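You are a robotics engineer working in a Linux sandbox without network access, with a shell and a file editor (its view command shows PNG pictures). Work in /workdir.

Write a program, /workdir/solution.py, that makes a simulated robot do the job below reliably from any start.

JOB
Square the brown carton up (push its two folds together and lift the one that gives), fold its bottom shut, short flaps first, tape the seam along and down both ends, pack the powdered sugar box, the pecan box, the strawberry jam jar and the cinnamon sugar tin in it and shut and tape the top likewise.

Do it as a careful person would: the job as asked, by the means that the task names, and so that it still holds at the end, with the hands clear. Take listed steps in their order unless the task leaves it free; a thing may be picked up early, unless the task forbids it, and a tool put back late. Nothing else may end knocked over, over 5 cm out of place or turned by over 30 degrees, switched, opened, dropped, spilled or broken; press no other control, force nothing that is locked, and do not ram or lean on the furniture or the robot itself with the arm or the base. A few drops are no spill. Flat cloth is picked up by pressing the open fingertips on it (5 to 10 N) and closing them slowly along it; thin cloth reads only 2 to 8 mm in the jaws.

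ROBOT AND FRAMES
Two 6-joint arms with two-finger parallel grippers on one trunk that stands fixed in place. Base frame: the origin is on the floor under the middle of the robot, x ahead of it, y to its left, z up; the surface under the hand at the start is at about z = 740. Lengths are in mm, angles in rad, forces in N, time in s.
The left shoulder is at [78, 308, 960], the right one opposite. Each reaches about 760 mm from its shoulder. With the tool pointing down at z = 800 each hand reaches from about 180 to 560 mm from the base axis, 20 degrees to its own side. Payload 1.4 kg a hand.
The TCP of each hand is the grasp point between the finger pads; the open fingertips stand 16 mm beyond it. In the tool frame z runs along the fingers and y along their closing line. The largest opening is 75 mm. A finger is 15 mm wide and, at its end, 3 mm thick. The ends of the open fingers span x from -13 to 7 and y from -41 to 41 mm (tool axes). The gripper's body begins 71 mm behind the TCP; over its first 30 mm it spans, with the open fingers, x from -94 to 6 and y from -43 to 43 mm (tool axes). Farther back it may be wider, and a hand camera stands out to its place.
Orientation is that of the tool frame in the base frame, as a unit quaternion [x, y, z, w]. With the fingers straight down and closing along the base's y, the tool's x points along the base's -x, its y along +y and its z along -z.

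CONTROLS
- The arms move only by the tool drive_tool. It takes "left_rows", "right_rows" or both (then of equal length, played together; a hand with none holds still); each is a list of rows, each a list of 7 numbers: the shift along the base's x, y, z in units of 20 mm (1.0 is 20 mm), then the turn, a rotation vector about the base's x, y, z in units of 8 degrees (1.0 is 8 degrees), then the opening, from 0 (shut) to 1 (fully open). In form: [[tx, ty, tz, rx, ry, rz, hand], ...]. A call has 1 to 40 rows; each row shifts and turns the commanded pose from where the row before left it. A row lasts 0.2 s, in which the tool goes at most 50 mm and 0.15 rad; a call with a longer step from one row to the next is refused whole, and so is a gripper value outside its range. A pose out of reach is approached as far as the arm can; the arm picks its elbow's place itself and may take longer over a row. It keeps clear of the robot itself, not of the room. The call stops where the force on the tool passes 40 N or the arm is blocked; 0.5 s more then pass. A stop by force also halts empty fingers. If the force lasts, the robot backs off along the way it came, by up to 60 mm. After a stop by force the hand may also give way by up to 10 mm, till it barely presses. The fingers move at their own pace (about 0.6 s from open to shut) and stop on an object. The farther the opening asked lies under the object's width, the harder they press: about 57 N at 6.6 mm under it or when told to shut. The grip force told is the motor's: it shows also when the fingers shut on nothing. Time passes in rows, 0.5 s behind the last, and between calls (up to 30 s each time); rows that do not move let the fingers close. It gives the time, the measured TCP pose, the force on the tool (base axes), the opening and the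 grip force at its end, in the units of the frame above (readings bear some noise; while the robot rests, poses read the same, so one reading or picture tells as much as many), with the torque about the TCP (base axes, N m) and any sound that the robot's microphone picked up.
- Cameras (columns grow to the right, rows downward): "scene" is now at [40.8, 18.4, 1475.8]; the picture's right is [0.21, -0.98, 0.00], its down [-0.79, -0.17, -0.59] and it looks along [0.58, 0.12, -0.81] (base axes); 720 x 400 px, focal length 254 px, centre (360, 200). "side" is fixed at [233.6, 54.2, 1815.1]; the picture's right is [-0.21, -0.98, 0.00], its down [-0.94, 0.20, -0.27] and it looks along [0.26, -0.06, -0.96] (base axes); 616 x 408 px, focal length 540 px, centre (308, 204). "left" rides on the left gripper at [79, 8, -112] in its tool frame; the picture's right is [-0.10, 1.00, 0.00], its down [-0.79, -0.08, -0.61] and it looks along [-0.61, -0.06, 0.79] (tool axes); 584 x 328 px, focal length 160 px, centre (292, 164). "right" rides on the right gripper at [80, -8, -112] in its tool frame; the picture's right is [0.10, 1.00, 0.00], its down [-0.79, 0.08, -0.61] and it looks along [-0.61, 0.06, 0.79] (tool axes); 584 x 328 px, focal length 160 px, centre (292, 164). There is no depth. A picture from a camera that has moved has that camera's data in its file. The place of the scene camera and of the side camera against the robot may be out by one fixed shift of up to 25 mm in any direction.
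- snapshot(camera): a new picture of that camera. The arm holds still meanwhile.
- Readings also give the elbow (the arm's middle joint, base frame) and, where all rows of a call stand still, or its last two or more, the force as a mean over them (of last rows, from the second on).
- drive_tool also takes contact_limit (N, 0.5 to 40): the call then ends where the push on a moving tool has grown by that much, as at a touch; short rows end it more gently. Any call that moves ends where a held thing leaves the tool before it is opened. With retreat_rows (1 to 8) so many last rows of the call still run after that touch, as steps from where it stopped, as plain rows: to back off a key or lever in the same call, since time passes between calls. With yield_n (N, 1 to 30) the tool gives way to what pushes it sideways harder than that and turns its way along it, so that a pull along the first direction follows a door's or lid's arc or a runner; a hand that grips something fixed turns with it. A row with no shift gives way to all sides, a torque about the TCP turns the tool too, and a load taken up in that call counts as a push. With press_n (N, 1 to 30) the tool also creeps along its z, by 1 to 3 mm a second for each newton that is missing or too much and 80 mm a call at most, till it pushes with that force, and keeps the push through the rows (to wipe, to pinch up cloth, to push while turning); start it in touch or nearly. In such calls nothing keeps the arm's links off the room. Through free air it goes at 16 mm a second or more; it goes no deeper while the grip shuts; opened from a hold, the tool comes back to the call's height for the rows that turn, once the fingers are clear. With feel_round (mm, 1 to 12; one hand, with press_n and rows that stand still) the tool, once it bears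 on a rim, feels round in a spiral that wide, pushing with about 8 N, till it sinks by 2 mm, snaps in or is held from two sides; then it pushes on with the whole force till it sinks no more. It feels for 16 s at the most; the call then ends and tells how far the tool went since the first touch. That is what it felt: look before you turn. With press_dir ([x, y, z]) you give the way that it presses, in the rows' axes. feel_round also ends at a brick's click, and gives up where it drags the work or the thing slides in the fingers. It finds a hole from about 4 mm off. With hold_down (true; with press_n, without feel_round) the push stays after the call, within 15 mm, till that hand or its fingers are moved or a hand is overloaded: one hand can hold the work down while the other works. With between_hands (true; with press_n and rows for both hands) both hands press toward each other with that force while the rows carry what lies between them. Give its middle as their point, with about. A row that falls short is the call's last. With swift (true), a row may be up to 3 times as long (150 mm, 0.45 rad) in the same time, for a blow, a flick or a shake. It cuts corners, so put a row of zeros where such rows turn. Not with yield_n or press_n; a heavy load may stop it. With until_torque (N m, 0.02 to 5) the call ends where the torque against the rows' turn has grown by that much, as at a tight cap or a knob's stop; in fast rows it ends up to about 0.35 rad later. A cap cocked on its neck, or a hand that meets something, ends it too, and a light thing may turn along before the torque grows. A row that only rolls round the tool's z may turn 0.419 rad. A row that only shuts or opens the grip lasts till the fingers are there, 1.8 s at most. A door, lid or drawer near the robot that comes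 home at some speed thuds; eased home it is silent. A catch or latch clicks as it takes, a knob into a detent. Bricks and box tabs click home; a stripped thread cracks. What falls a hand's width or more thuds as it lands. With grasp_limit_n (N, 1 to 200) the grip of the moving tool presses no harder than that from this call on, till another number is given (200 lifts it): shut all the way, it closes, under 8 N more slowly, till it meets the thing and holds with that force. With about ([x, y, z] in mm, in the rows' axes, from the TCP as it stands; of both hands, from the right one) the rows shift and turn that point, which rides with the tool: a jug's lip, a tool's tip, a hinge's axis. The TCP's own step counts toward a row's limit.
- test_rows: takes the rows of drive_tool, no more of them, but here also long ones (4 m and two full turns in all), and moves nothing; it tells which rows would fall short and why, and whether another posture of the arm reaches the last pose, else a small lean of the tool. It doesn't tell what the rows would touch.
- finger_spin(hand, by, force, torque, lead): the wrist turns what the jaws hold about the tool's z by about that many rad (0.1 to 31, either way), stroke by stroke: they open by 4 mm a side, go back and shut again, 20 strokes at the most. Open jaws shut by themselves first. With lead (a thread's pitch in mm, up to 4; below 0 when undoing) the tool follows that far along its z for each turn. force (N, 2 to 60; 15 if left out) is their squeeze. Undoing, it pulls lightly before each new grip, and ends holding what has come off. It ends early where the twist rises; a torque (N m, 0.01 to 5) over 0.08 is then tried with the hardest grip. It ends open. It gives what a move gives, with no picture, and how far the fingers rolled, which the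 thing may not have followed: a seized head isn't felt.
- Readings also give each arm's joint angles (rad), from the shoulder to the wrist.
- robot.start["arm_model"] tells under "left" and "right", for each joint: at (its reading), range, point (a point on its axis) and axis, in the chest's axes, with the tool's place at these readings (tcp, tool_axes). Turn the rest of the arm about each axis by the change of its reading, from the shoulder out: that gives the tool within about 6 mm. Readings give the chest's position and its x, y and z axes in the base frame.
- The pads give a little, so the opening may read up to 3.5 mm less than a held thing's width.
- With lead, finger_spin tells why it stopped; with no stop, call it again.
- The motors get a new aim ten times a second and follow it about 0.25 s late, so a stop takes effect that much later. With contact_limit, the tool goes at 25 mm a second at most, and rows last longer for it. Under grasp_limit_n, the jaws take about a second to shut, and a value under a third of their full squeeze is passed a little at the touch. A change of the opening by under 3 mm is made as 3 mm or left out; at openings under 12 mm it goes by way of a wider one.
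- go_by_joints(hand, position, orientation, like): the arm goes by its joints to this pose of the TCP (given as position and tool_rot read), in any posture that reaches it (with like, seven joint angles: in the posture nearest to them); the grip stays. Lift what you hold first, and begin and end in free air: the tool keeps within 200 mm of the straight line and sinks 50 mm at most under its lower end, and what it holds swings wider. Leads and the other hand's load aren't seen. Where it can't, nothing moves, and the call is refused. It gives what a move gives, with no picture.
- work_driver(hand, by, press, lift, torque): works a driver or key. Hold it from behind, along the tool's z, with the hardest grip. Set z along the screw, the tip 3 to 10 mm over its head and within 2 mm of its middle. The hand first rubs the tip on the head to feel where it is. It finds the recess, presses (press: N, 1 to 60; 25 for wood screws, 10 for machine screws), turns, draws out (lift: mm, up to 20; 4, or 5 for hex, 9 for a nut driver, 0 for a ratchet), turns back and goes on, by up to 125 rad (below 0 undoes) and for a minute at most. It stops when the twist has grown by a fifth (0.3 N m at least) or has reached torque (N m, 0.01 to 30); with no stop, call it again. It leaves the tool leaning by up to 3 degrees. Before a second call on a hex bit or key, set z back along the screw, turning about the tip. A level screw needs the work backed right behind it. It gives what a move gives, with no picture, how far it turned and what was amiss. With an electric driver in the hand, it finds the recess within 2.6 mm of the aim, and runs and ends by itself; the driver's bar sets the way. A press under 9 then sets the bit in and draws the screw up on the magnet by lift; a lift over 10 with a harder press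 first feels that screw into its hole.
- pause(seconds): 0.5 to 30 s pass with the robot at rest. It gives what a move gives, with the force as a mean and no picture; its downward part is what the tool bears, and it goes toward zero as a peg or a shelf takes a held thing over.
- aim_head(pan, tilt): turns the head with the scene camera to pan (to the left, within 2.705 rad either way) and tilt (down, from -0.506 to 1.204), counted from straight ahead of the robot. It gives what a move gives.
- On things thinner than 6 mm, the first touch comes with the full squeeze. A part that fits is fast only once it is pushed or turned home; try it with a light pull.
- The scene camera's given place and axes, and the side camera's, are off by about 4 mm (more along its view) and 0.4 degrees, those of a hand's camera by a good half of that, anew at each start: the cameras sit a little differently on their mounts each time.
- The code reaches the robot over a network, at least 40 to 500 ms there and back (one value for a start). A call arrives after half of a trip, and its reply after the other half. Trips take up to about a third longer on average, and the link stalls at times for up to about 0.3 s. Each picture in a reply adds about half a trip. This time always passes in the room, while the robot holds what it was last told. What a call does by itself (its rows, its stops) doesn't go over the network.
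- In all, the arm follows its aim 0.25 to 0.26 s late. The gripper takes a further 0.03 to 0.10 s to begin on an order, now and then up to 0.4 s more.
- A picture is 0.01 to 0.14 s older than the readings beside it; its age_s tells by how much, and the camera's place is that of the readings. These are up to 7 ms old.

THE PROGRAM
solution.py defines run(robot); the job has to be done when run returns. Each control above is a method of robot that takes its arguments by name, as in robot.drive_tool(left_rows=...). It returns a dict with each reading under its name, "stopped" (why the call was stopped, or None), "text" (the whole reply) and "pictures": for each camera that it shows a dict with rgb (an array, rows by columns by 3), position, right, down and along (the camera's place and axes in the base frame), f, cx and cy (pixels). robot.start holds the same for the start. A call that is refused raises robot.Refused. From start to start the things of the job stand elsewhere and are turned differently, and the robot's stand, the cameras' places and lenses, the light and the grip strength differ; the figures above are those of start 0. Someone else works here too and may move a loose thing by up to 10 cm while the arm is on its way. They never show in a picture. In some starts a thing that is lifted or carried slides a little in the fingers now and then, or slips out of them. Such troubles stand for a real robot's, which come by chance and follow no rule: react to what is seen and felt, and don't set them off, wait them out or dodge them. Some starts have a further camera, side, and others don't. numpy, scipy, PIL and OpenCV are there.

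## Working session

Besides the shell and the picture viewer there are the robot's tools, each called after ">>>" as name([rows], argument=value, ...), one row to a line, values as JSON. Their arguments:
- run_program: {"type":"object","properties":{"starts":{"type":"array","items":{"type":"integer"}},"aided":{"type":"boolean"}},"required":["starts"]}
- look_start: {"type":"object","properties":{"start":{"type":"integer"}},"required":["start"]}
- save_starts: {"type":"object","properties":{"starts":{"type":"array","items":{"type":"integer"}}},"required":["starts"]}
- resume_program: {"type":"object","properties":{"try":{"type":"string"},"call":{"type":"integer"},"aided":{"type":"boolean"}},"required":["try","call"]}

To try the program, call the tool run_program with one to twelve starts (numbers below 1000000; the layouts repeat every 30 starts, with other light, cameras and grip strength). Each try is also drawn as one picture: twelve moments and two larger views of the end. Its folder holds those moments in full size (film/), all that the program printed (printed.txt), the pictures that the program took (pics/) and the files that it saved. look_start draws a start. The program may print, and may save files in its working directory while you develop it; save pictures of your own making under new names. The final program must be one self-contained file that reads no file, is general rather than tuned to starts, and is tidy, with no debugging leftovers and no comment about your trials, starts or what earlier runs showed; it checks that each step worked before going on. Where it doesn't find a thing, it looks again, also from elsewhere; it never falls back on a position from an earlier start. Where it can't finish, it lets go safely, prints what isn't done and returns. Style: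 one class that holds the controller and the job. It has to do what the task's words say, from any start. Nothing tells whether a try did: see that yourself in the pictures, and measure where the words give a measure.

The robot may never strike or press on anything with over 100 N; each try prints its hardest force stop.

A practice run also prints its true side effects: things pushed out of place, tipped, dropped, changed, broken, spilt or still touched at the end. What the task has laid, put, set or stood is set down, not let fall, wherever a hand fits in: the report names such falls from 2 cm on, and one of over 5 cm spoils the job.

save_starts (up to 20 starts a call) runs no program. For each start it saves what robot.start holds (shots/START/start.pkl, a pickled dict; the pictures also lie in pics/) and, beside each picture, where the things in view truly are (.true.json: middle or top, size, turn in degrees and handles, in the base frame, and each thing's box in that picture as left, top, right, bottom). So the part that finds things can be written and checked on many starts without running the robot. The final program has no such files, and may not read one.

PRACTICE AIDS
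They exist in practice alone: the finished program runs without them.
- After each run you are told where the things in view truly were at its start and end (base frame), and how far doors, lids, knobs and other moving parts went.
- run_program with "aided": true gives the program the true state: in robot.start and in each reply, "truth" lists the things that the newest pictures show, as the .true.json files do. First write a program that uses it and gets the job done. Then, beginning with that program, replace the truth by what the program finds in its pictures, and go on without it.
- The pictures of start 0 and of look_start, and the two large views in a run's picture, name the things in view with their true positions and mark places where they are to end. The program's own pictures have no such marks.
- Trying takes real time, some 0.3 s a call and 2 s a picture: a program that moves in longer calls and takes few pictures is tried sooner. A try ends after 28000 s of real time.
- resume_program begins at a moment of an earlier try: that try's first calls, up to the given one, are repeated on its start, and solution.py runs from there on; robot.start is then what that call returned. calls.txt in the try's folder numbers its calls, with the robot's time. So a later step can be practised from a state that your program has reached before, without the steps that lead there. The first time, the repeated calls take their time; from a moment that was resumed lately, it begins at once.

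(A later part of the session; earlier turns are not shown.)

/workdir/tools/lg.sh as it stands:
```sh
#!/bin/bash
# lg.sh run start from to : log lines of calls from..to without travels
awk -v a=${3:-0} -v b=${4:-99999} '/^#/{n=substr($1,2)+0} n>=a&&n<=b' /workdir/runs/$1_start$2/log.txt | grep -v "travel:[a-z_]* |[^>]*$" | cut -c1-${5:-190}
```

>>> run_program(starts=[3,13], aided=true)

```text
start 3: the program ran to its end; ended at 104 s after 49 calls; force stops 0; side effects: none; picture: runs/077_start3/film.png
truly, at the start (base frame, mm): brown carton middle [520.0, -86.0, 742.0], turned -83.0 degrees; powdered sugar box middle [468.0, 283.0, 762.0], turned -99.0 degrees; brown carton inside top [471.0, -92.0, 813.0], turned -83.0 degrees; pecan box middle [453.0, 188.0, 760.0], turned -99.0 degrees; strawberry jam jar middle [565.0, 268.0, 766.0], turned -99.0 degrees; cinnamon sugar tin middle [550.0, 173.0, 764.0], turned -99.0 degrees; brown carton left bottom flap middle [430.0, -67.0, 748.0], turned to 0.0 degrees (shut 90.0, open 0.0); brown carton front bottom flap middle [429.0, -97.0, 742.0], turned to 0.0 degrees (shut 90.0, open 0.0); brown carton back bottom flap middle [446.0, -236.0, 751.0], turned to 0.0 degrees (shut 90.0, open 0.0); brown carton left wall middle [516.0, -56.0, 748.0], turned to 2.0 degrees (shut 90.0, open 0.0); brown carton back wall middle [537.0, -225.0, 751.0], turned to 178.0 degrees (shut 90.0, open 0.0); brown carton left top flap middle [603.0, -46.0, 748.0], turned to 0.0 degrees (shut 90.0, open 0.0); brown carton front top flap middle [611.0, -75.0, 742.0], turned to 0.0 degrees (shut 90.0, open 0.0); yellow napkin middle [536.0, 549.0, 764.0], its own corners [[503.0, 579.0, 741.0], [524.0, 431.0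, 745.0], [565.0, 575.0, 799.0], [544.0, 673.0, 729.0]], 22% lying open; brown carton back top flap middle [628.0, -214.0, 751.0], turned to 0.0 degrees (shut 90.0, open 0.0); toppings tray middle [508.0, 228.0, 746.0], turned -99.0 degrees
truly, at the end (base frame, mm): brown carton middle [512.0, -140.0, 742.0], turned -79.0 degrees; powdered sugar box middle [468.0, 283.0, 762.0], turned -99.0 degrees; brown carton inside top [463.0, -149.0, 813.0], turned -79.0 degrees; pecan box middle [453.0, 188.0, 760.0], turned -99.0 degrees; strawberry jam jar middle [565.0, 268.0, 766.0], turned -99.0 degrees; cinnamon sugar tin middle [550.0, 173.0, 764.0], turned -99.0 degrees; brown carton back wall middle [526.0, -211.0, 865.0], turned to 121.5 degrees (shut 90.0, open 0.0); brown carton back bottom flap middle [436.0, -229.0, 864.0], turned to 1.0 degrees (shut 90.0, open 0.0); brown carton back top flap middle [615.0, -194.0, 865.0], turned to 0.0 degrees (shut 90.0, open 0.0); brown carton left wall middle [499.0, -76.0, 804.0], turned to 58.5 degrees (shut 90.0, open 0.0); brown carton left bottom flap middle [414.0, -93.0, 804.0], turned to 1.6 degrees (shut 90.0, open 0.0); brown carton right wall middle [538.0, -275.0, 802.0], turned to 58.5 degrees (shut 90.0, open 0.0); brown carton right bottom flap middle [452.0, -292.0, 802.0], turned to -0.0 degrees (shut 90.0, open 0.0); brown carton left top flap middle [585.0, -59.0, 804.0], turned to 0.0 degrees (shut 90.0, open 0.0); brown carton front bottom flap middle [422.0, -157.0, 742.0], turned to 1.1 degrees (shut 90.0, open 0.0); brown carton front top flap middle [601.0, -122.0, 742.0], turned to 0.0 degrees (shut 90.0, open 0.0)
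truly, parts that move: brown carton left bottom flap turns from 90 (shut) to 0 (open) degrees: 0 at the start, 0 to 1.6 on the way, 1.6 at the end; brown carton front bottom flap turns from 90 (shut) to 0 (open) degrees: 0 at the start, 0 to 3.4 on the way, 1.1 at the end; brown carton back bottom flap turns from 90 (shut) to 0 (open) degrees: 0 at the start, 0 to 6.1 on the way, 1 at the end; brown carton left wall turns from 90 (shut) to 0 (open) degrees: 2 at the start, 2 to 135 on the way, 58.5 at the end; brown carton back wall turns from 90 (shut) to 0 (open) degrees: 178 at the start, 45 to 178 on the way, 121.5 at the end; brown carton left top flap turns from 90 (shut) to 0 (open) degrees: 0 at the start, 0 to 0 on the way, 0 at the end; brown carton front top flap turns from 90 (shut) to 0 (open) degrees: 0 at the start, 0 to 0 on the way, 0 at the end; brown carton back top flap turns from 90 (shut) to 0 (open) degrees: 0 at the start, 0 to 0 on the way, 0 at the end
FAILED the carton does not stand
0@0 1@8 2@18 3@38 end@49 real 55s | c 519,-176,63 yaw -79 th 58 lB=2

start 13: the program ran to its end; ended at 135 s after 57 calls; force stops 0; side effects: none; picture: runs/077_start13/film.png
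truly, at the start (base frame, mm): brown carton middle [404.0, -111.0, 742.0], turned -104.0 degrees; powdered sugar box middle [419.0, 268.0, 762.0], turned -179.0 degrees; brown carton inside top [356.0, -98.0, 813.0], turned -104.0 degrees; pecan box middle [323.0, 267.0, 760.0], turned -179.0 degrees; strawberry jam jar middle [420.0, 170.0, 766.0], turned -179.0 degrees; cinnamon sugar tin middle [324.0, 169.0, 764.0], turned -179.0 degrees; brown carton left bottom flap middle [326.0, -60.0, 748.0], turned to 0.0 degrees (shut 90.0, open 0.0); brown carton front bottom flap middle [315.0, -88.0, 742.0], turned to 0.0 degrees (shut 90.0, open 0.0); brown carton left wall middle [411.0, -82.0, 748.0], turned to 2.0 degrees (shut 90.0, open 0.0); brown carton back bottom flap middle [280.0, -224.0, 751.0], turned to 0.0 degrees (shut 90.0, open 0.0); brown carton back wall middle [369.0, -246.0, 751.0], turned to 178.0 degrees (shut 90.0, open 0.0); brown carton left top flap middle [496.0, -103.0, 748.0], turned to 0.0 degrees (shut 90.0, open 0.0); brown carton front top flap middle [492.0, -133.0, 742.0], turned to 0.0 degrees (shut 90.0, open 0.0); toppings tray middle [372.0, 220.0, 746.0], turned -179.0 degrees; brown carton back top flap middle [457.0, -269.0, 751.0], turned to 0.0 degrees (shut 90.0, open 0.0); carton leaflet middle [704.0, -110.0, 873.0], turned -91.0 degrees
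truly, at the end (base frame, mm): brown carton middle [425.0, -167.0, 742.0], turned -117.0 degrees; powdered sugar box middle [419.0, 268.0, 762.0], turned -179.0 degrees; brown carton inside top [380.0, -145.0, 813.0], turned -117.0 degrees; pecan box middle [323.0, 267.0, 760.0], turned -179.0 degrees; strawberry jam jar middle [420.0, 170.0, 766.0], turned -179.0 degrees; cinnamon sugar tin middle [324.0, 169.0, 764.0], turned -179.0 degrees; brown carton back wall middle [391.0, -234.0, 863.0], turned to 122.8 degrees (shut 90.0, open 0.0); brown carton back top flap middle [472.0, -275.0, 863.0], turned to 0.0 degrees (shut 90.0, open 0.0); brown carton left wall middle [453.0, -110.0, 804.0], turned to 57.2 degrees (shut 90.0, open 0.0); brown carton left top flap middle [531.0, -149.0, 804.0], turned to 0.0 degrees (shut 90.0, open 0.0); brown carton back bottom flap middle [309.0, -193.0, 862.0], turned to 1.4 degrees (shut 90.0, open 0.0); brown carton left bottom flap middle [375.0, -71.0, 804.0], turned to 0.0 degrees (shut 90.0, open 0.0); brown carton right wall middle [362.0, -291.0, 802.0], turned to 57.2 degrees (shut 90.0, open 0.0); brown carton right top flap middle [440.0, -331.0, 801.0], turned to -0.0 degrees (shut 90.0, open 0.0); red tape gun middle [420.0, -534.0, 769.0], turned 22.0 degrees; brown carton right bottom flap middle [284.0, -253.0, 801.0], turned to -1.0 degrees (shut 90.0, open 0.0)
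truly, parts that move: brown carton left bottom flap turns from 90 (shut) to 0 (open) degrees: 0 at the start, 0 to 0 on the way, 0 at the end; brown carton front bottom flap turns from 90 (shut) to 0 (open) degrees: 0 at the start, 0 to 3.2 on the way, 1.4 at the end; brown carton left wall turns from 90 (shut) to 0 (open) degrees: 2 at the start, 2 to 135 on the way, 57.2 at the end; brown carton back bottom flap turns from 90 (shut) to 0 (open) degrees: 0 at the start, 0 to 13.3 on the way, 1.4 at the end; brown carton back wall turns from 90 (shut) to 0 (open) degrees: 178 at the start, 45 to 178 on the way, 122.8 at the end; brown carton left top flap turns from 90 (shut) to 0 (open) degrees: 0 at the start, 0 to 0 on the way, 0 at the end; brown carton front top flap turns from 90 (shut) to 0 (open) degrees: 0 at the start, 0 to 0 on the way, 0 at the end; brown carton back top flap turns from 90 (shut) to 0 (open) degrees: 0 at the start, 0 to 0 on the way, 0 at the end
FAILED the carton does not stand
0@0 1@8 2@27 3@46 end@57 real 69s | c 408,-200,63 yaw -117 th 57
```

```bash
cd /workdir; tools/lg.sh 077 3 18 200 170
```

```text
#21 push_folds:5 l(-117,-4,23) e[3 -4 1] F[-1 0 1] w0 r(262,1,30) e[0 2 0] F[0 0 0] w11 | c 534,-213,6 yaw -84 th 2 
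#27 skim:2 l(-121,0,6) e[-1 0 8] F[1 1 -3] w0 r(261,-1,11) e[-1 -1 6] F[0 1 -2] w11 | c 534,-214,6 yaw -84 th 2 
#28 skim:4 l(-102,1,6) e[-2 1 0] F[0 0 -4] w0 r(242,-1,10) e[6 -1 -1] F[-1 1 -6] w11 | c 534,-212,6 yaw -84 th 2 
#29 carry:2 l(-99,-1,8) e[1 -1 2] F[7 0 -5] w0 r(234,-3,12) e[-6 -3 4] F[-9 1 -1] w11 | c 533,-209,6 yaw -84 th 2 
#30 carry:2 l(-99,1,11) e[1 2 5] F[13 0 -5] w0 r(225,-8,32) e[-7 -5 1] F[-19  1 -2] w10 | c 530,-205,16 yaw -85 th 10 
#31 carry:2 l(-104,2,7) e[-4 2 1] F[8 0 -6] w0 r(180,-3,115) e[-13  0 10] F[-7 0 -3] w11 | c 530,-179,58 yaw -84 th 51 
#32 carry:2 l(-105,3,6) e[-5 3 0] F[4 0 -6] w0 r(76,-8,142) e[-13 -5 -4] F[-1 -1 -8] w11 | c 522,-127,75 yaw -85 th 99 
#33 bend_over:4 l(-250,2,152) e[0 2 2] F[0 -1 0] w0 | c 522,-126,73 yaw -85 th 98 
#34 bend_over:6 r(-2,-8,104) e[13 -5 1] F[-4  1 -14] w11 | c 517,-90,53 yaw -85 th 135 
#35 bend_over:8 r(57,-9,141) e[-6 -6 -4] F[0 0 -1] w11 | c 518,-116,71 yaw -85 th 107 
#36 let_go:4 r(70,-10,189) e[-2 -1 -2] F[1 0 0] w11 | c 519,-134,74 yaw -86 th 85 
== 3 stand the carton up (call 38)
   choose_pinch 11 (30, -35, 5)
#45 stand_up:9 l(8,-110,144) e[-2 3 -2] F[0 -1 1] w60 | c 521,-186,55 yaw -79 th 47 lB=2
#46 stand_up:10 l(8,-110,142) e[-2 3 -4] F[-1 -1 1] w0 | c 519,-175,63 yaw -79 th 58 lB=2
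#47 stand_up:17 l(25,-47,265) e[0 -1 0] F[0 0 0] w0 | c 519,-175,63 yaw -79 th 58 lB=2
#48 stand_up:18 l(25,-48,244) e[1 -1 2] F[1 1 -1] w0 | c 519,-175,63 yaw -79 th 58 lB=2
FAILED the carton does not stand
```

```bash
cd /workdir; ls; wc -l src/*.py dev/*.py tools/*; cat src/a_head.py src/b_ctl.py
```

```text
dev
pics
runs
shots
solution.py
src
start0
tools
view
   133 src/a_head.py
   328 src/b_ctl.py
   281 src/d_open.py
    44 src/e_flaps.py
    33 src/z_main.py
   110 dev/aid.py
    13 dev/an1.py
    26 dev/an10.py
    20 dev/an11.py
    28 dev/an12.py
    22 dev/an2.py
    18 dev/an3.py
    11 dev/an4.py
    23 dev/an5.py
    16 dev/an6.py
     6 dev/an7.py
    16 dev/an8.py
    19 dev/an9.py
     0 dev/e0.py
    23 dev/e1.py
    20 dev/e10.py
    23 dev/e11.py
    21 dev/e12.py
     5 dev/e13.py
    19 dev/e14.py
    22 dev/e15.py
    24 dev/e16.py
    34 dev/e17.py
    13 dev/e18.py
     9 dev/e19.py
    20 dev/e2.py
     3 dev/e20.py
    19 dev/e21.py
    16 dev/e22.py
    13 dev/e23.py
    16 dev/e24.py
    16 dev/e25.py
     7 dev/e26.py
    12 dev/e27.py
     3 dev/e28.py
    14 dev/e29.py
    20 dev/e3.py
    13 dev/e30.py
    34 dev/e4.py
    24 dev/e5.py
    23 dev/e6.py
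    17 dev/e7.py
    22 dev/e8.py
    18 dev/e9.py
     1 dev/edges.py
    76 dev/fl.py
    15 dev/flip.py
    48 dev/geo.py
    41 dev/gun.py
    18 dev/lay.py
    24 dev/lays.py
    93 dev/lib0.py
   190 dev/lib1.py
    44 dev/off.py
     5 dev/s1.py
     4 dev/s2.py
   109 dev/tru.py
    31 dev/vis0.py
    32 dev/x1.py
    11 tools/crop.py
    27 tools/dry.py
    27 tools/kin.py
    16 tools/last.py
     3 tools/lg.sh
     2 tools/mk.sh
     3 tools/mk2.sh
     4 tools/res.py
    14 tools/sheet.py
    14 tools/v.py
  2522 total
"""Squares a flat carton, folds and tapes its bottom, packs four things, and shuts and tapes its top.

Lengths are in mm, angles in degrees and forces in N, all in the robot's base frame. In the
carton's own frame X runs along its length to the right, Y away from the robot and z up.
"""
import math
from itertools import product
from types import SimpleNamespace as Record

import cv2
import numpy as np
from scipy.ndimage import map_coordinates
from scipy.spatial.transform import Rotation


def vec(*parts):
    return np.array(parts, float)


def unit(v):
    return np.asarray(v, float) / np.linalg.norm(v)


def sin(angle):
    return math.sin(math.radians(angle))


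def cos(angle):
    return math.cos(math.radians(angle))


def atan2(y, x):
    return math.degrees(math.atan2(y, x))


def wrap(angle, period=360):
    return (angle + period / 2) % period - period / 2


def rot_x(a):
    return np.array([[1, 0, 0], [0, cos(a), -sin(a)], [0, sin(a), cos(a)]])


def rot_y(a):
    return np.array([[cos(a), 0, sin(a)], [0, 1, 0], [-sin(a), 0, cos(a)]])


def rot_z(a):
    return np.array([[cos(a), -sin(a), 0], [sin(a), cos(a), 0], [0, 0, 1]])


def turn_of(rot):
    """The rotation vector of a matrix, in degrees."""
    return np.degrees(Rotation.from_matrix(rot).as_rotvec())


def turned(turn):
    """The matrix of a rotation vector in degrees."""
    return Rotation.from_rotvec(np.radians(turn)).as_matrix()


def frame(z, x):
    """Axes with the given z, and x as near to the given one as can be."""
    z = unit(z)
    x = unit(x - z * (x @ z))
    return np.column_stack([x, np.cross(z, x), z])


def tool(heading, tilt, camera):
    """Fingers down, the camera toward one heading, then the tips swung by tilt toward another."""
    return rot_z(heading) @ rot_y(-tilt) @ rot_z(camera - heading) @ np.diag([1., -1, -1])


def way(point=None, rot=None, at=(0, 0, 0), grip=None, force=None):
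    """A waypoint: the tool's own point `at` comes to `point` and pushes there with `force`.

    What is left out stays as it was.
    """
    return Record(point=point, rot=rot, at=vec(*at), grip=grip, force=force)


def moved(w, shift=0, **changes):
    return Record(**{**vars(w), 'point': w.point + shift, **changes})


def block(origin, rot, low, high):
    """A solid box as (middle, axes, half sizes)."""
    low, high = vec(*low), vec(*high)
    return origin + rot @ (low + high) / 2, rot, np.abs(high - low) / 2


UP, ZERO, LEVEL = vec(0, 0, 1), vec(0, 0, 0), np.eye(3)
TABLE = 740.
HANDS = ('left', 'right')

# The arms: joint ranges, joint stiffness (N m/rad), the tool's axes at the wrist, the fingertips.
LOW, HIGH = vec(-148, -88, 2, -88, -88, -118), vec(148, 118, 168, 88, 88, 118)
STIFFNESS = vec(80, 80, 80, 10, 10, 10)
FLANGE = rot_y(90)
TIP = vec(-3, 0, 16)
OPEN = 75.

# The carton, between its creases, and the thickness of its card.
LENGTH, WIDTH, FLAP, CARD = 204., 144., 71.5, 3.8
HINGE_INVERTED, HINGE_UPRIGHT = 178.5, 109.

# The tape gun as it lies, x along its handle toward the roller: its parts and the roller's middle.
GUN_PARTS = (((-153, -28, 16), (-20, -6, 42)), ((-21, -46, 0), (87, 62, 58)),
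             ((87, -63, 0), (154, -22, 58)))
ROLLER = vec(143, -52, 29)


class Packer:
    """The controller of both arms, the cameras' measurements and the job."""

    def __init__(self, robot):
        self.robot = robot
        self.reply = robot.start
        self.arm = {}
        for hand, side in zip(HANDS, (1, -1)):
            arm = self.arm[hand] = Record(
                side=side, base=vec(*self.reply['chest position']) + vec(60, 300 * side, 0),
                grip=min(OPEN, self.reply[hand + '_grip_width']), at=ZERO, bias=ZERO,
                weight=None, cargo=np.zeros((0, 3)), trim=np.zeros(6))
            self.take_over(hand)
        self.edge = None
        self.carton = None
        self.things = {}
        self.tray = None
        self.gun = None
        self.spot = None
        self.shapes = {}
        self.done = []

    # ------------------------------------------------------------------ the arms' model

    def solve(self, hand, point, rot):
        """The joint angles for a TCP pose, and how many degrees they keep from their limits."""
        wrist = point - rot @ vec(44, 0, 166.3) - self.arm[hand].base
        yaw = atan2(wrist[1], wrist[0])
        local = rot_z(-yaw) @ rot @ FLANGE.T
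        swing = math.degrees(math.asin(np.clip(local[1, 0], -1, 1)))
        pitch = wrap(atan2(-local[2, 0], local[0, 0]) - 60) + 60
        rest = rot_z(-swing) @ rot_y(-pitch) @ local
        out = math.hypot(wrist[0], wrist[1]) - 20 - 74 * cos(pitch)
        up = wrist[2] + 74 * sin(pitch)
        span, upper, fore = math.hypot(out, up), 264, 252.3
        bend = math.degrees(math.acos(np.clip(
            (span ** 2 - upper ** 2 - fore ** 2) / (2 * upper * fore), -1, 1)))
        shoulder = atan2(out, up) - atan2(fore * sin(bend), upper + fore * cos(bend))
        elbow = bend + 13.76
        q = vec(yaw, shoulder, elbow, pitch + 90 - shoulder - elbow, swing,
                atan2(rest[2, 1], rest[1, 1]))
        stretch = bend - 10 - max(0, span - upper - fore)
        return q, min((q - LOW).min(), (HIGH - q).min(), stretch / 2, 160 - elbow)

    def forward(self, hand, q):
        """The TCP pose for these joint angles, with each joint's place and axis."""
        place, rot, places, axes = self.arm[hand].base, LEVEL, [], []
        chain = ((rot_z, 2, 0, (20, 0, 0)), (rot_y, 1, 0, (0, 0, 264)),
                 (rot_y, 1, -90, (245, 0, 60)), (rot_y, 1, 0, (74, 0, 0)),
                 (rot_z, 2, 0, (0, 0, 0)), (rot_x, 0, 0, (166.3, 0, -44)))
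        for angle, (about, axis, zero, link) in zip(q, chain):
            places.append(place)
            axes.append(rot[:, axis])
            rot = rot @ about(angle + zero)
            place = place + rot @ link
        return place, rot @ FLANGE, np.array(places), np.array(axes)

    def torques(self, hand, q, force, at):
        """The joint torques (N m) that push with a force at a point of the tool."""
        point, rot, places, axes = self.forward(hand, q)
        return np.cross(axes, point + rot @ at - places) @ force / 1000

    def lag(self, hand, q, torque):
        """How far each joint trails its command for friction, and how far it sags."""
        point, rot, places, axes = self.forward(hand, q)
        middles = [*(places[1:4] + places[2:5]) / 2, point + rot @ vec(-40, 0, -115)]
        masses = (1.3, 1., .5, 1.)
        lever = np.zeros(6)
        for j in (1, 2, 3):
            arm = sum(m * (c - places[j]) for m, c in zip(masses[j - 1:], middles[j - 1:]))
            lever[j] = np.cross(arm, -UP) @ axes[j] / 1000
        friction = vec(.33, .77, .26, 1.23, 1, .89)
        friction += vec(0, .95, 1.45, 2.25, 0, 0) * np.abs(lever - torque / 9.8)
        return friction, vec(0, -.35 * lever[1], -.1, 0, 0, 0)

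    # ------------------------------------------------------------------ moving

    def call(self, control, **arguments):
        reply = getattr(self.robot, control)(**arguments)
        if 'left_position' in reply:
            self.reply = reply
        return reply

    def reading(self, hand):
        return (vec(*self.reply[hand + '_position']),
                Rotation.from_quat(self.reply[hand + '_tool_rot']).as_matrix())

    def joints(self, hand):
        q, side = np.degrees(self.reply[hand + '_joint angles']), self.arm[hand].side
        return vec(-side * q[0], q[1], q[3], q[4], side * (q[5] - 90), -side * q[6])

    def width(self, hand):
        return self.reply[hand + '_grip_width']

    def where(self, hand):
        """Where the hand's working point has got to."""
        point, rot = self.reading(hand)
        return point + rot @ self.arm[hand].at + self.arm[hand].bias

    def aim(self, hand):
        """The waypoint that the hand was last sent to."""
        arm = self.arm[hand]
        point, rot = self.forward(hand, arm.q)[:2]
        return way(point + rot @ arm.at + arm.bias, rot, arm.at, arm.grip, arm.force)

    def take_over(self, hand):
        """Goes on from where the hand is, as the robot does after a stop."""
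        arm = self.arm[hand]
        arm.q, arm.command, arm.force = self.joints(hand), self.reading(hand), ZERO
        arm.slack, arm.push, arm.trim = np.zeros(6), np.zeros(6), np.zeros(6)

    def posture(self, hand, w):
        return self.solve(hand, w.point - w.rot @ w.at - self.arm[hand].bias, w.rot)

    def leg(self, hand, start, end, shares, by_joints):
        """Joint angles along a straight leg, or along one that is straight in the joints."""
        first, last = self.posture(hand, start)[0], self.posture(hand, end)[0]
        if by_joints:
            return [first + (last - first) * u for u in shares]
        origin = start.point + start.rot @ (end.at - start.at)
        turn = turn_of(end.rot @ start.rot.T)
        return [self.posture(hand, way(origin + (end.point - origin) * u,
                                       turned(turn * u) @ start.rot, end.at))[0] for u in shares]

    def go(self, pace=25, rows=1, rest=1, by_joints=False, squeeze=None, **ways):
        """Takes each named hand through its waypoints, in step; pace is in mm a row.

        Returns whether the robot got through without a stop.
        """
        ways = {hand: w if isinstance(w, list) else [w] for hand, w in ways.items()}
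        now = {hand: self.aim(hand) for hand in ways}
        plan = {hand: [] for hand in ways}
        for k in range(max(map(len, ways.values()))):
            goal, count = {}, rows
            for hand, stops in ways.items():
                w, old = stops[min(k, len(stops) - 1)], now[hand]
                given = {key: value for key, value in vars(w).items() if value is not None}
                goal[hand] = new = Record(**{**vars(old), **given})
                if w.point is None:
                    new.at = old.at
                poses = [self.forward(hand, q)[:2] for q in
                         self.leg(hand, old, new, np.linspace(0, 1, 5), by_joints)]
                for (p0, r0), (p1, r1) in zip(poses, poses[1:]):
                    count = max(count, 4 * np.linalg.norm(p1 - p0) / pace,
                                4 * np.linalg.norm(turn_of(r1 @ r0.T)) / min(7, 2.5 + pace / 8))
                count = max(count, np.linalg.norm(new.force - old.force) / 2.5)
            count = math.ceil(count - 1e-3)
            shares = np.arange(1, count + 1) / count
            for hand, new in goal.items():
                old = now[hand]
                plan[hand] += [(q, new.grip, old.force + (new.force - old.force) * u, new.at)
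                               for q, u in zip(self.leg(hand, old, new, shares, by_joints), shares)]
            now = goal
        return self.play(plan, rest, squeeze)

    def row(self, hand, q, grip, force, at):
        """One row toward these joint angles, leading them by friction, sag and the wanted push."""
        arm = self.arm[hand]
        torque = self.torques(hand, q, force, at)
        if arm.weight:
            torque = torque + self.torques(hand, q, UP * arm.weight[0], arm.weight[1])
        push = np.degrees(torque / STIFFNESS)
        arm.slack = np.clip(arm.slack + (q - arm.q + .3 * (push - arm.push)) / .12, -1, 1)
        arm.trim = arm.trim * np.exp(-np.abs(q - arm.q) / 2)
        arm.q, arm.push, arm.grip, arm.force, arm.at = q, push, grip, force, at
        friction, sag = self.lag(hand, q, torque)
        wanted = q + arm.slack * friction + sag + arm.trim + push
        point, rot = self.forward(hand, np.clip(wanted, LOW + vec(1, 1, 16, .5, .5, .5), HIGH - .5))[:2]
        shift, turn = point - arm.command[0], turn_of(rot @ arm.command[1].T)
        share = min(1, 49 / (np.linalg.norm(shift) + 1e-9), 8.4 / (np.linalg.norm(turn) + 1e-9))
        arm.command = arm.command[0] + shift * share, turned(turn * share) @ arm.command[1]
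        return [*map(float, shift * share / 20), *map(float, turn * share / 8), float(grip / OPEN)]

    def play(self, plan, rest, squeeze):
        """Sends a plan in calls of 40 rows at most. A flap that slips off a finger is no stop."""
        plan = {hand: steps + steps[-1:] * rest for hand, steps in plan.items()}
        limit = {} if squeeze is None else {'grasp_limit_n': squeeze}
        total, sent, slips = len(next(iter(plan.values()))), 0, 0
        while sent < total:
            rows = {hand + '_rows': [self.row(hand, *step) for step in steps[sent:sent + 40]]
                    for hand, steps in plan.items()}
            stop = self.call('drive_tool', **rows, **limit)['stopped'] or ''
            if 'left the tool' in stop and slips < 3:
                sent += int(stop.split('row')[1].split()[0].strip(':,')) - 1
                for hand in HANDS:
                    arm = self.arm[hand]
                    arm.command = self.reading(hand)
                    steps = plan.get(hand, [(arm.q, arm.grip, arm.force, arm.at)] * total)
                    plan[hand] = steps[:sent] + steps[sent:sent + 1] * 2 + steps[sent:]
                total, slips = total + 2, slips + 1
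            elif stop or 'out of reach' in self.reply['text']:
                for hand in HANDS if stop else plan:
                    self.take_over(hand)
                return False
            else:
                sent += 40
        return True

    def settle(self, *hands):
        """Trims the command of hands in free air till they read what was asked."""
        for _ in range(3):
            plan = {}
            for hand in hands:
                arm = self.arm[hand]
                error = np.clip(arm.q, LOW + 1, HIGH - 1) - self.joints(hand)
                miss = np.linalg.norm(self.where(hand) - self.aim(hand).point)
                if miss > 2 or np.abs(error).max() > .7:
                    large, ahead = np.abs(error) > .15, error * arm.slack > .9 * np.abs(error)
                    arm.trim = np.where(large, np.where(ahead, arm.trim + error, 0), arm.trim)
                    arm.slack = np.where(large, np.sign(error), arm.slack)
                    plan[hand] = [(arm.q, arm.grip, arm.force, arm.at)]
            if not plan:
                return
            self.play(plan, 2, None)

    def step(self, hand, shift, pace=15, **changes):
        return self.go(pace, **{hand: moved(self.aim(hand), shift, **changes)})

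    # ------------------------------------------------------------------ keeping clear

    def shape(self, hand, grip):
        """The hand as boxes and as points on them, in the tool's axes."""
        half = round(grip / 6) * 3
        if (hand, half) not in self.shapes:
            rail, lens = 65 - half * .58, 8 * self.arm[hand].side
            parts = [((-94, -rail, -101), (6, rail, -71)), ((-80, -36, -215), (-8, 36, -101)),
                     ((-8, lens - 6, -150), (70, lens + 6, -118)),
                     ((64, lens - 17, -132), (98, lens + 17, -100))]
            points = []
            for low, high in parts:
                ticks = [np.linspace(a, b, math.ceil((b - a) / 18) + 1) for a, b in zip(low, high)]
                grid = np.array(list(product(*ticks)))
                points += list(grid[((grid == low) | (grid == high)).sum(1) >= 2])
            for side, back in product((1, -1), (0, 10, 20, 32, 45, 59, 73, 87)):
                wide, thick = 13 + .93 * max(0, back - 5), half + 3 + .2 * back
                points += [(x, side * thick, 16 - back) for x in np.linspace(-wide, 7, 3)]
                if back in (20, 45, 87):
                    parts.append(((-wide, side * half, 16 - back), (7, side * thick, 16 - back * .4)))
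            self.shapes[hand, half] = parts, np.array(points)
        return self.shapes[hand, half]

    def hand_blocks(self, hand, w=None):
        """A hand and its forearm as an obstacle, where it is or at a waypoint."""
        w = w or self.aim(hand)
        point = w.point - w.rot @ w.at
        blocks = [block(point, w.rot, *part) for part in self.shape(hand, w.grip or 0)[0]]
        places = self.forward(hand, self.posture(hand, w)[0])[2]
        for a, b in (places[2:4], places[3:5]):
            blocks.append(block(a, frame(b - a, vec(.01, .02, 1)), (-42, -42, -20),
                                (42, 42, np.linalg.norm(b - a) + 20)))
        cargo = self.arm[hand].cargo
        return blocks + ([block(point, w.rot, cargo.min(0), cargo.max(0))] if len(cargo) else [])

    def room(self, carton=True, but=None):
        """What stands about, as boxes: table, leaflet, trunk, tray, things, tape gun and carton."""
        blocks = [block(ZERO, LEVEL, (self.edge, -900, 600), (1200, 900, TABLE)),
                  block(ZERO, LEVEL, (self.edge + 370, -600, TABLE), (1200, 200, 1050)),
                  block(ZERO, LEVEL, (-200, -160, 600), (60, 160, 1400))]
        for thing in (self.tray, *self.things.values()):
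            if thing is not None and thing is not but and not thing.held:
                blocks.append(block(thing.foot, rot_z(thing.yaw), thing.size * vec(-.5, -.5, 0),
                                    thing.size * vec(.5, .5, 1)))
        if self.gun is not None and self.gun is not but and not self.gun.held:
            blocks += [block(self.gun.foot, rot_z(self.gun.yaw), *part) for part in GUN_PARTS]
        return blocks + (self.carton_blocks() if carton else [])

    @staticmethod
    def gaps(points, blocks):
        """Each point's distance from the nearest box, below 0 inside."""
        middles, axes, halves = map(np.array, zip(*blocks))
        out = np.abs((points[None] - middles[:, None]) @ axes) - halves[:, None]
        return (np.linalg.norm(np.maximum(out, 0), axis=2) + np.minimum(out.max(2), 0)).min(0)

    def clearance(self, hand, q, grip, blocks, bare=0):
        """The least gap between arm and boxes, leaving out so many mm of the fingertips."""
        point, rot, places, _ = self.forward(hand, q)
        points = self.shape(hand, grip)[1]
        points = points[points[:, 2] <= 16 - bare]
        if not bare:
            points = np.vstack([points, self.arm[hand].cargo])
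        links = np.vstack([np.linspace(places[2], places[3], 7), places[4]])
        gaps = self.gaps(np.vstack([point + self.arm[hand].bias + points @ rot.T, links]), blocks)
        return min(gaps[:-8].min(), gaps[-8:].min() - 42)

    def rate(self, hand, ways, blocks=None, bare=25, floor=-1e9):
        """How well a hand can take these waypoints: the least of its reach and its clearance."""
        postures = [self.posture(hand, w) for w in ways]
        worth = min(1.5 * margin for _, margin in postures)
        for w, (q, _) in zip(ways, postures):
            if worth > floor and w.force is not None:
                led = q + np.degrees(self.torques(hand, q, w.force, w.at) / STIFFNESS)
                worth = min(worth, 3 * (led - LOW).min() + 6, 3 * (HIGH - led).min() + 6)
            if worth > floor and blocks:
                worth = min(worth, self.clearance(hand, q, w.grip or 0, blocks, bare))
        return worth

    def choose(self, hand, options, blocks=None, bare=25, enough=20):
        """The first option (name, waypoints) that rates well enough, else the best, with its rate."""
        best = (-1e9, None, None)
        for name, ways in options:
            worth = self.rate(hand, ways, blocks, bare, best[0])
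            if worth > best[0]:
                best = (worth, name, ways)
                if worth >= enough:
                    break
        return best

    def travel(self, hand, goal, pace=40):
        """Goes to a waypoint in free air, round whatever is in the way."""
        other = HANDS[hand == 'left']
        blocks = self.room() + self.hand_blocks(other)
        start = self.aim(hand)
        goal = moved(goal, force=ZERO, grip=start.grip if goal.grip is None else goal.grip)
        first, last = self.posture(hand, start)[0], self.posture(hand, goal)[0]
        ends = [self.clearance(hand, q, goal.grip, blocks) for q in (first, last)]

        def raised(q, by):
            """The arm drawn up and in at its shoulder and elbow."""
            return q + vec(0, -by, -.2 * by, .2 * by, 0, 0)

        middle, best = (first + last) / 2, (-1e9, None)
        routes = [[]] + [[raised(middle, by)] for by in (8, 16, 26)]
        for by in (6, 14, 24):
            routes += [[raised(first, by)], [raised(last, by)], [raised(first, by), raised(last, by)],
                       [raised(first, by), raised(middle, by + 10), raised(last, by)]]
        for route in routes:
            stops = [first, *route, last]
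            path = np.vstack([np.linspace(a, b, 2 + int(np.abs(b - a).max() / 6))
                              for a, b in zip(stops, stops[1:])])
            points = np.array([self.forward(hand, q)[0] for q in path])
            worth = 0
            for q, point in zip(path, points):
                wanted = min(30, *(gap + .25 * np.linalg.norm(point - end) - 1
                                   for gap, end in zip(ends, points[[0, -1]])))
                worth = min(worth, self.clearance(hand, q, goal.grip, blocks) - wanted)
                if worth < best[0]:
                    break
            if worth > best[0]:
                best = (worth, route)
            if worth >= 0:
                break
        vias = [way(p + self.arm[hand].bias, r, grip=goal.grip, force=ZERO)
                for p, r, _, _ in (self.forward(hand, q) for q in best[1])]
        return self.go(pace, by_joints=True, **{hand: vias + [goal]})

    def park(self, hand):
        """Takes a hand aside, out of the scene camera's view of the work."""
        side = self.arm[hand].side
        self.travel(hand, way(vec(330, 440 * side, 970), tool(20 * side, 20, 180 + 20 * side)))
```

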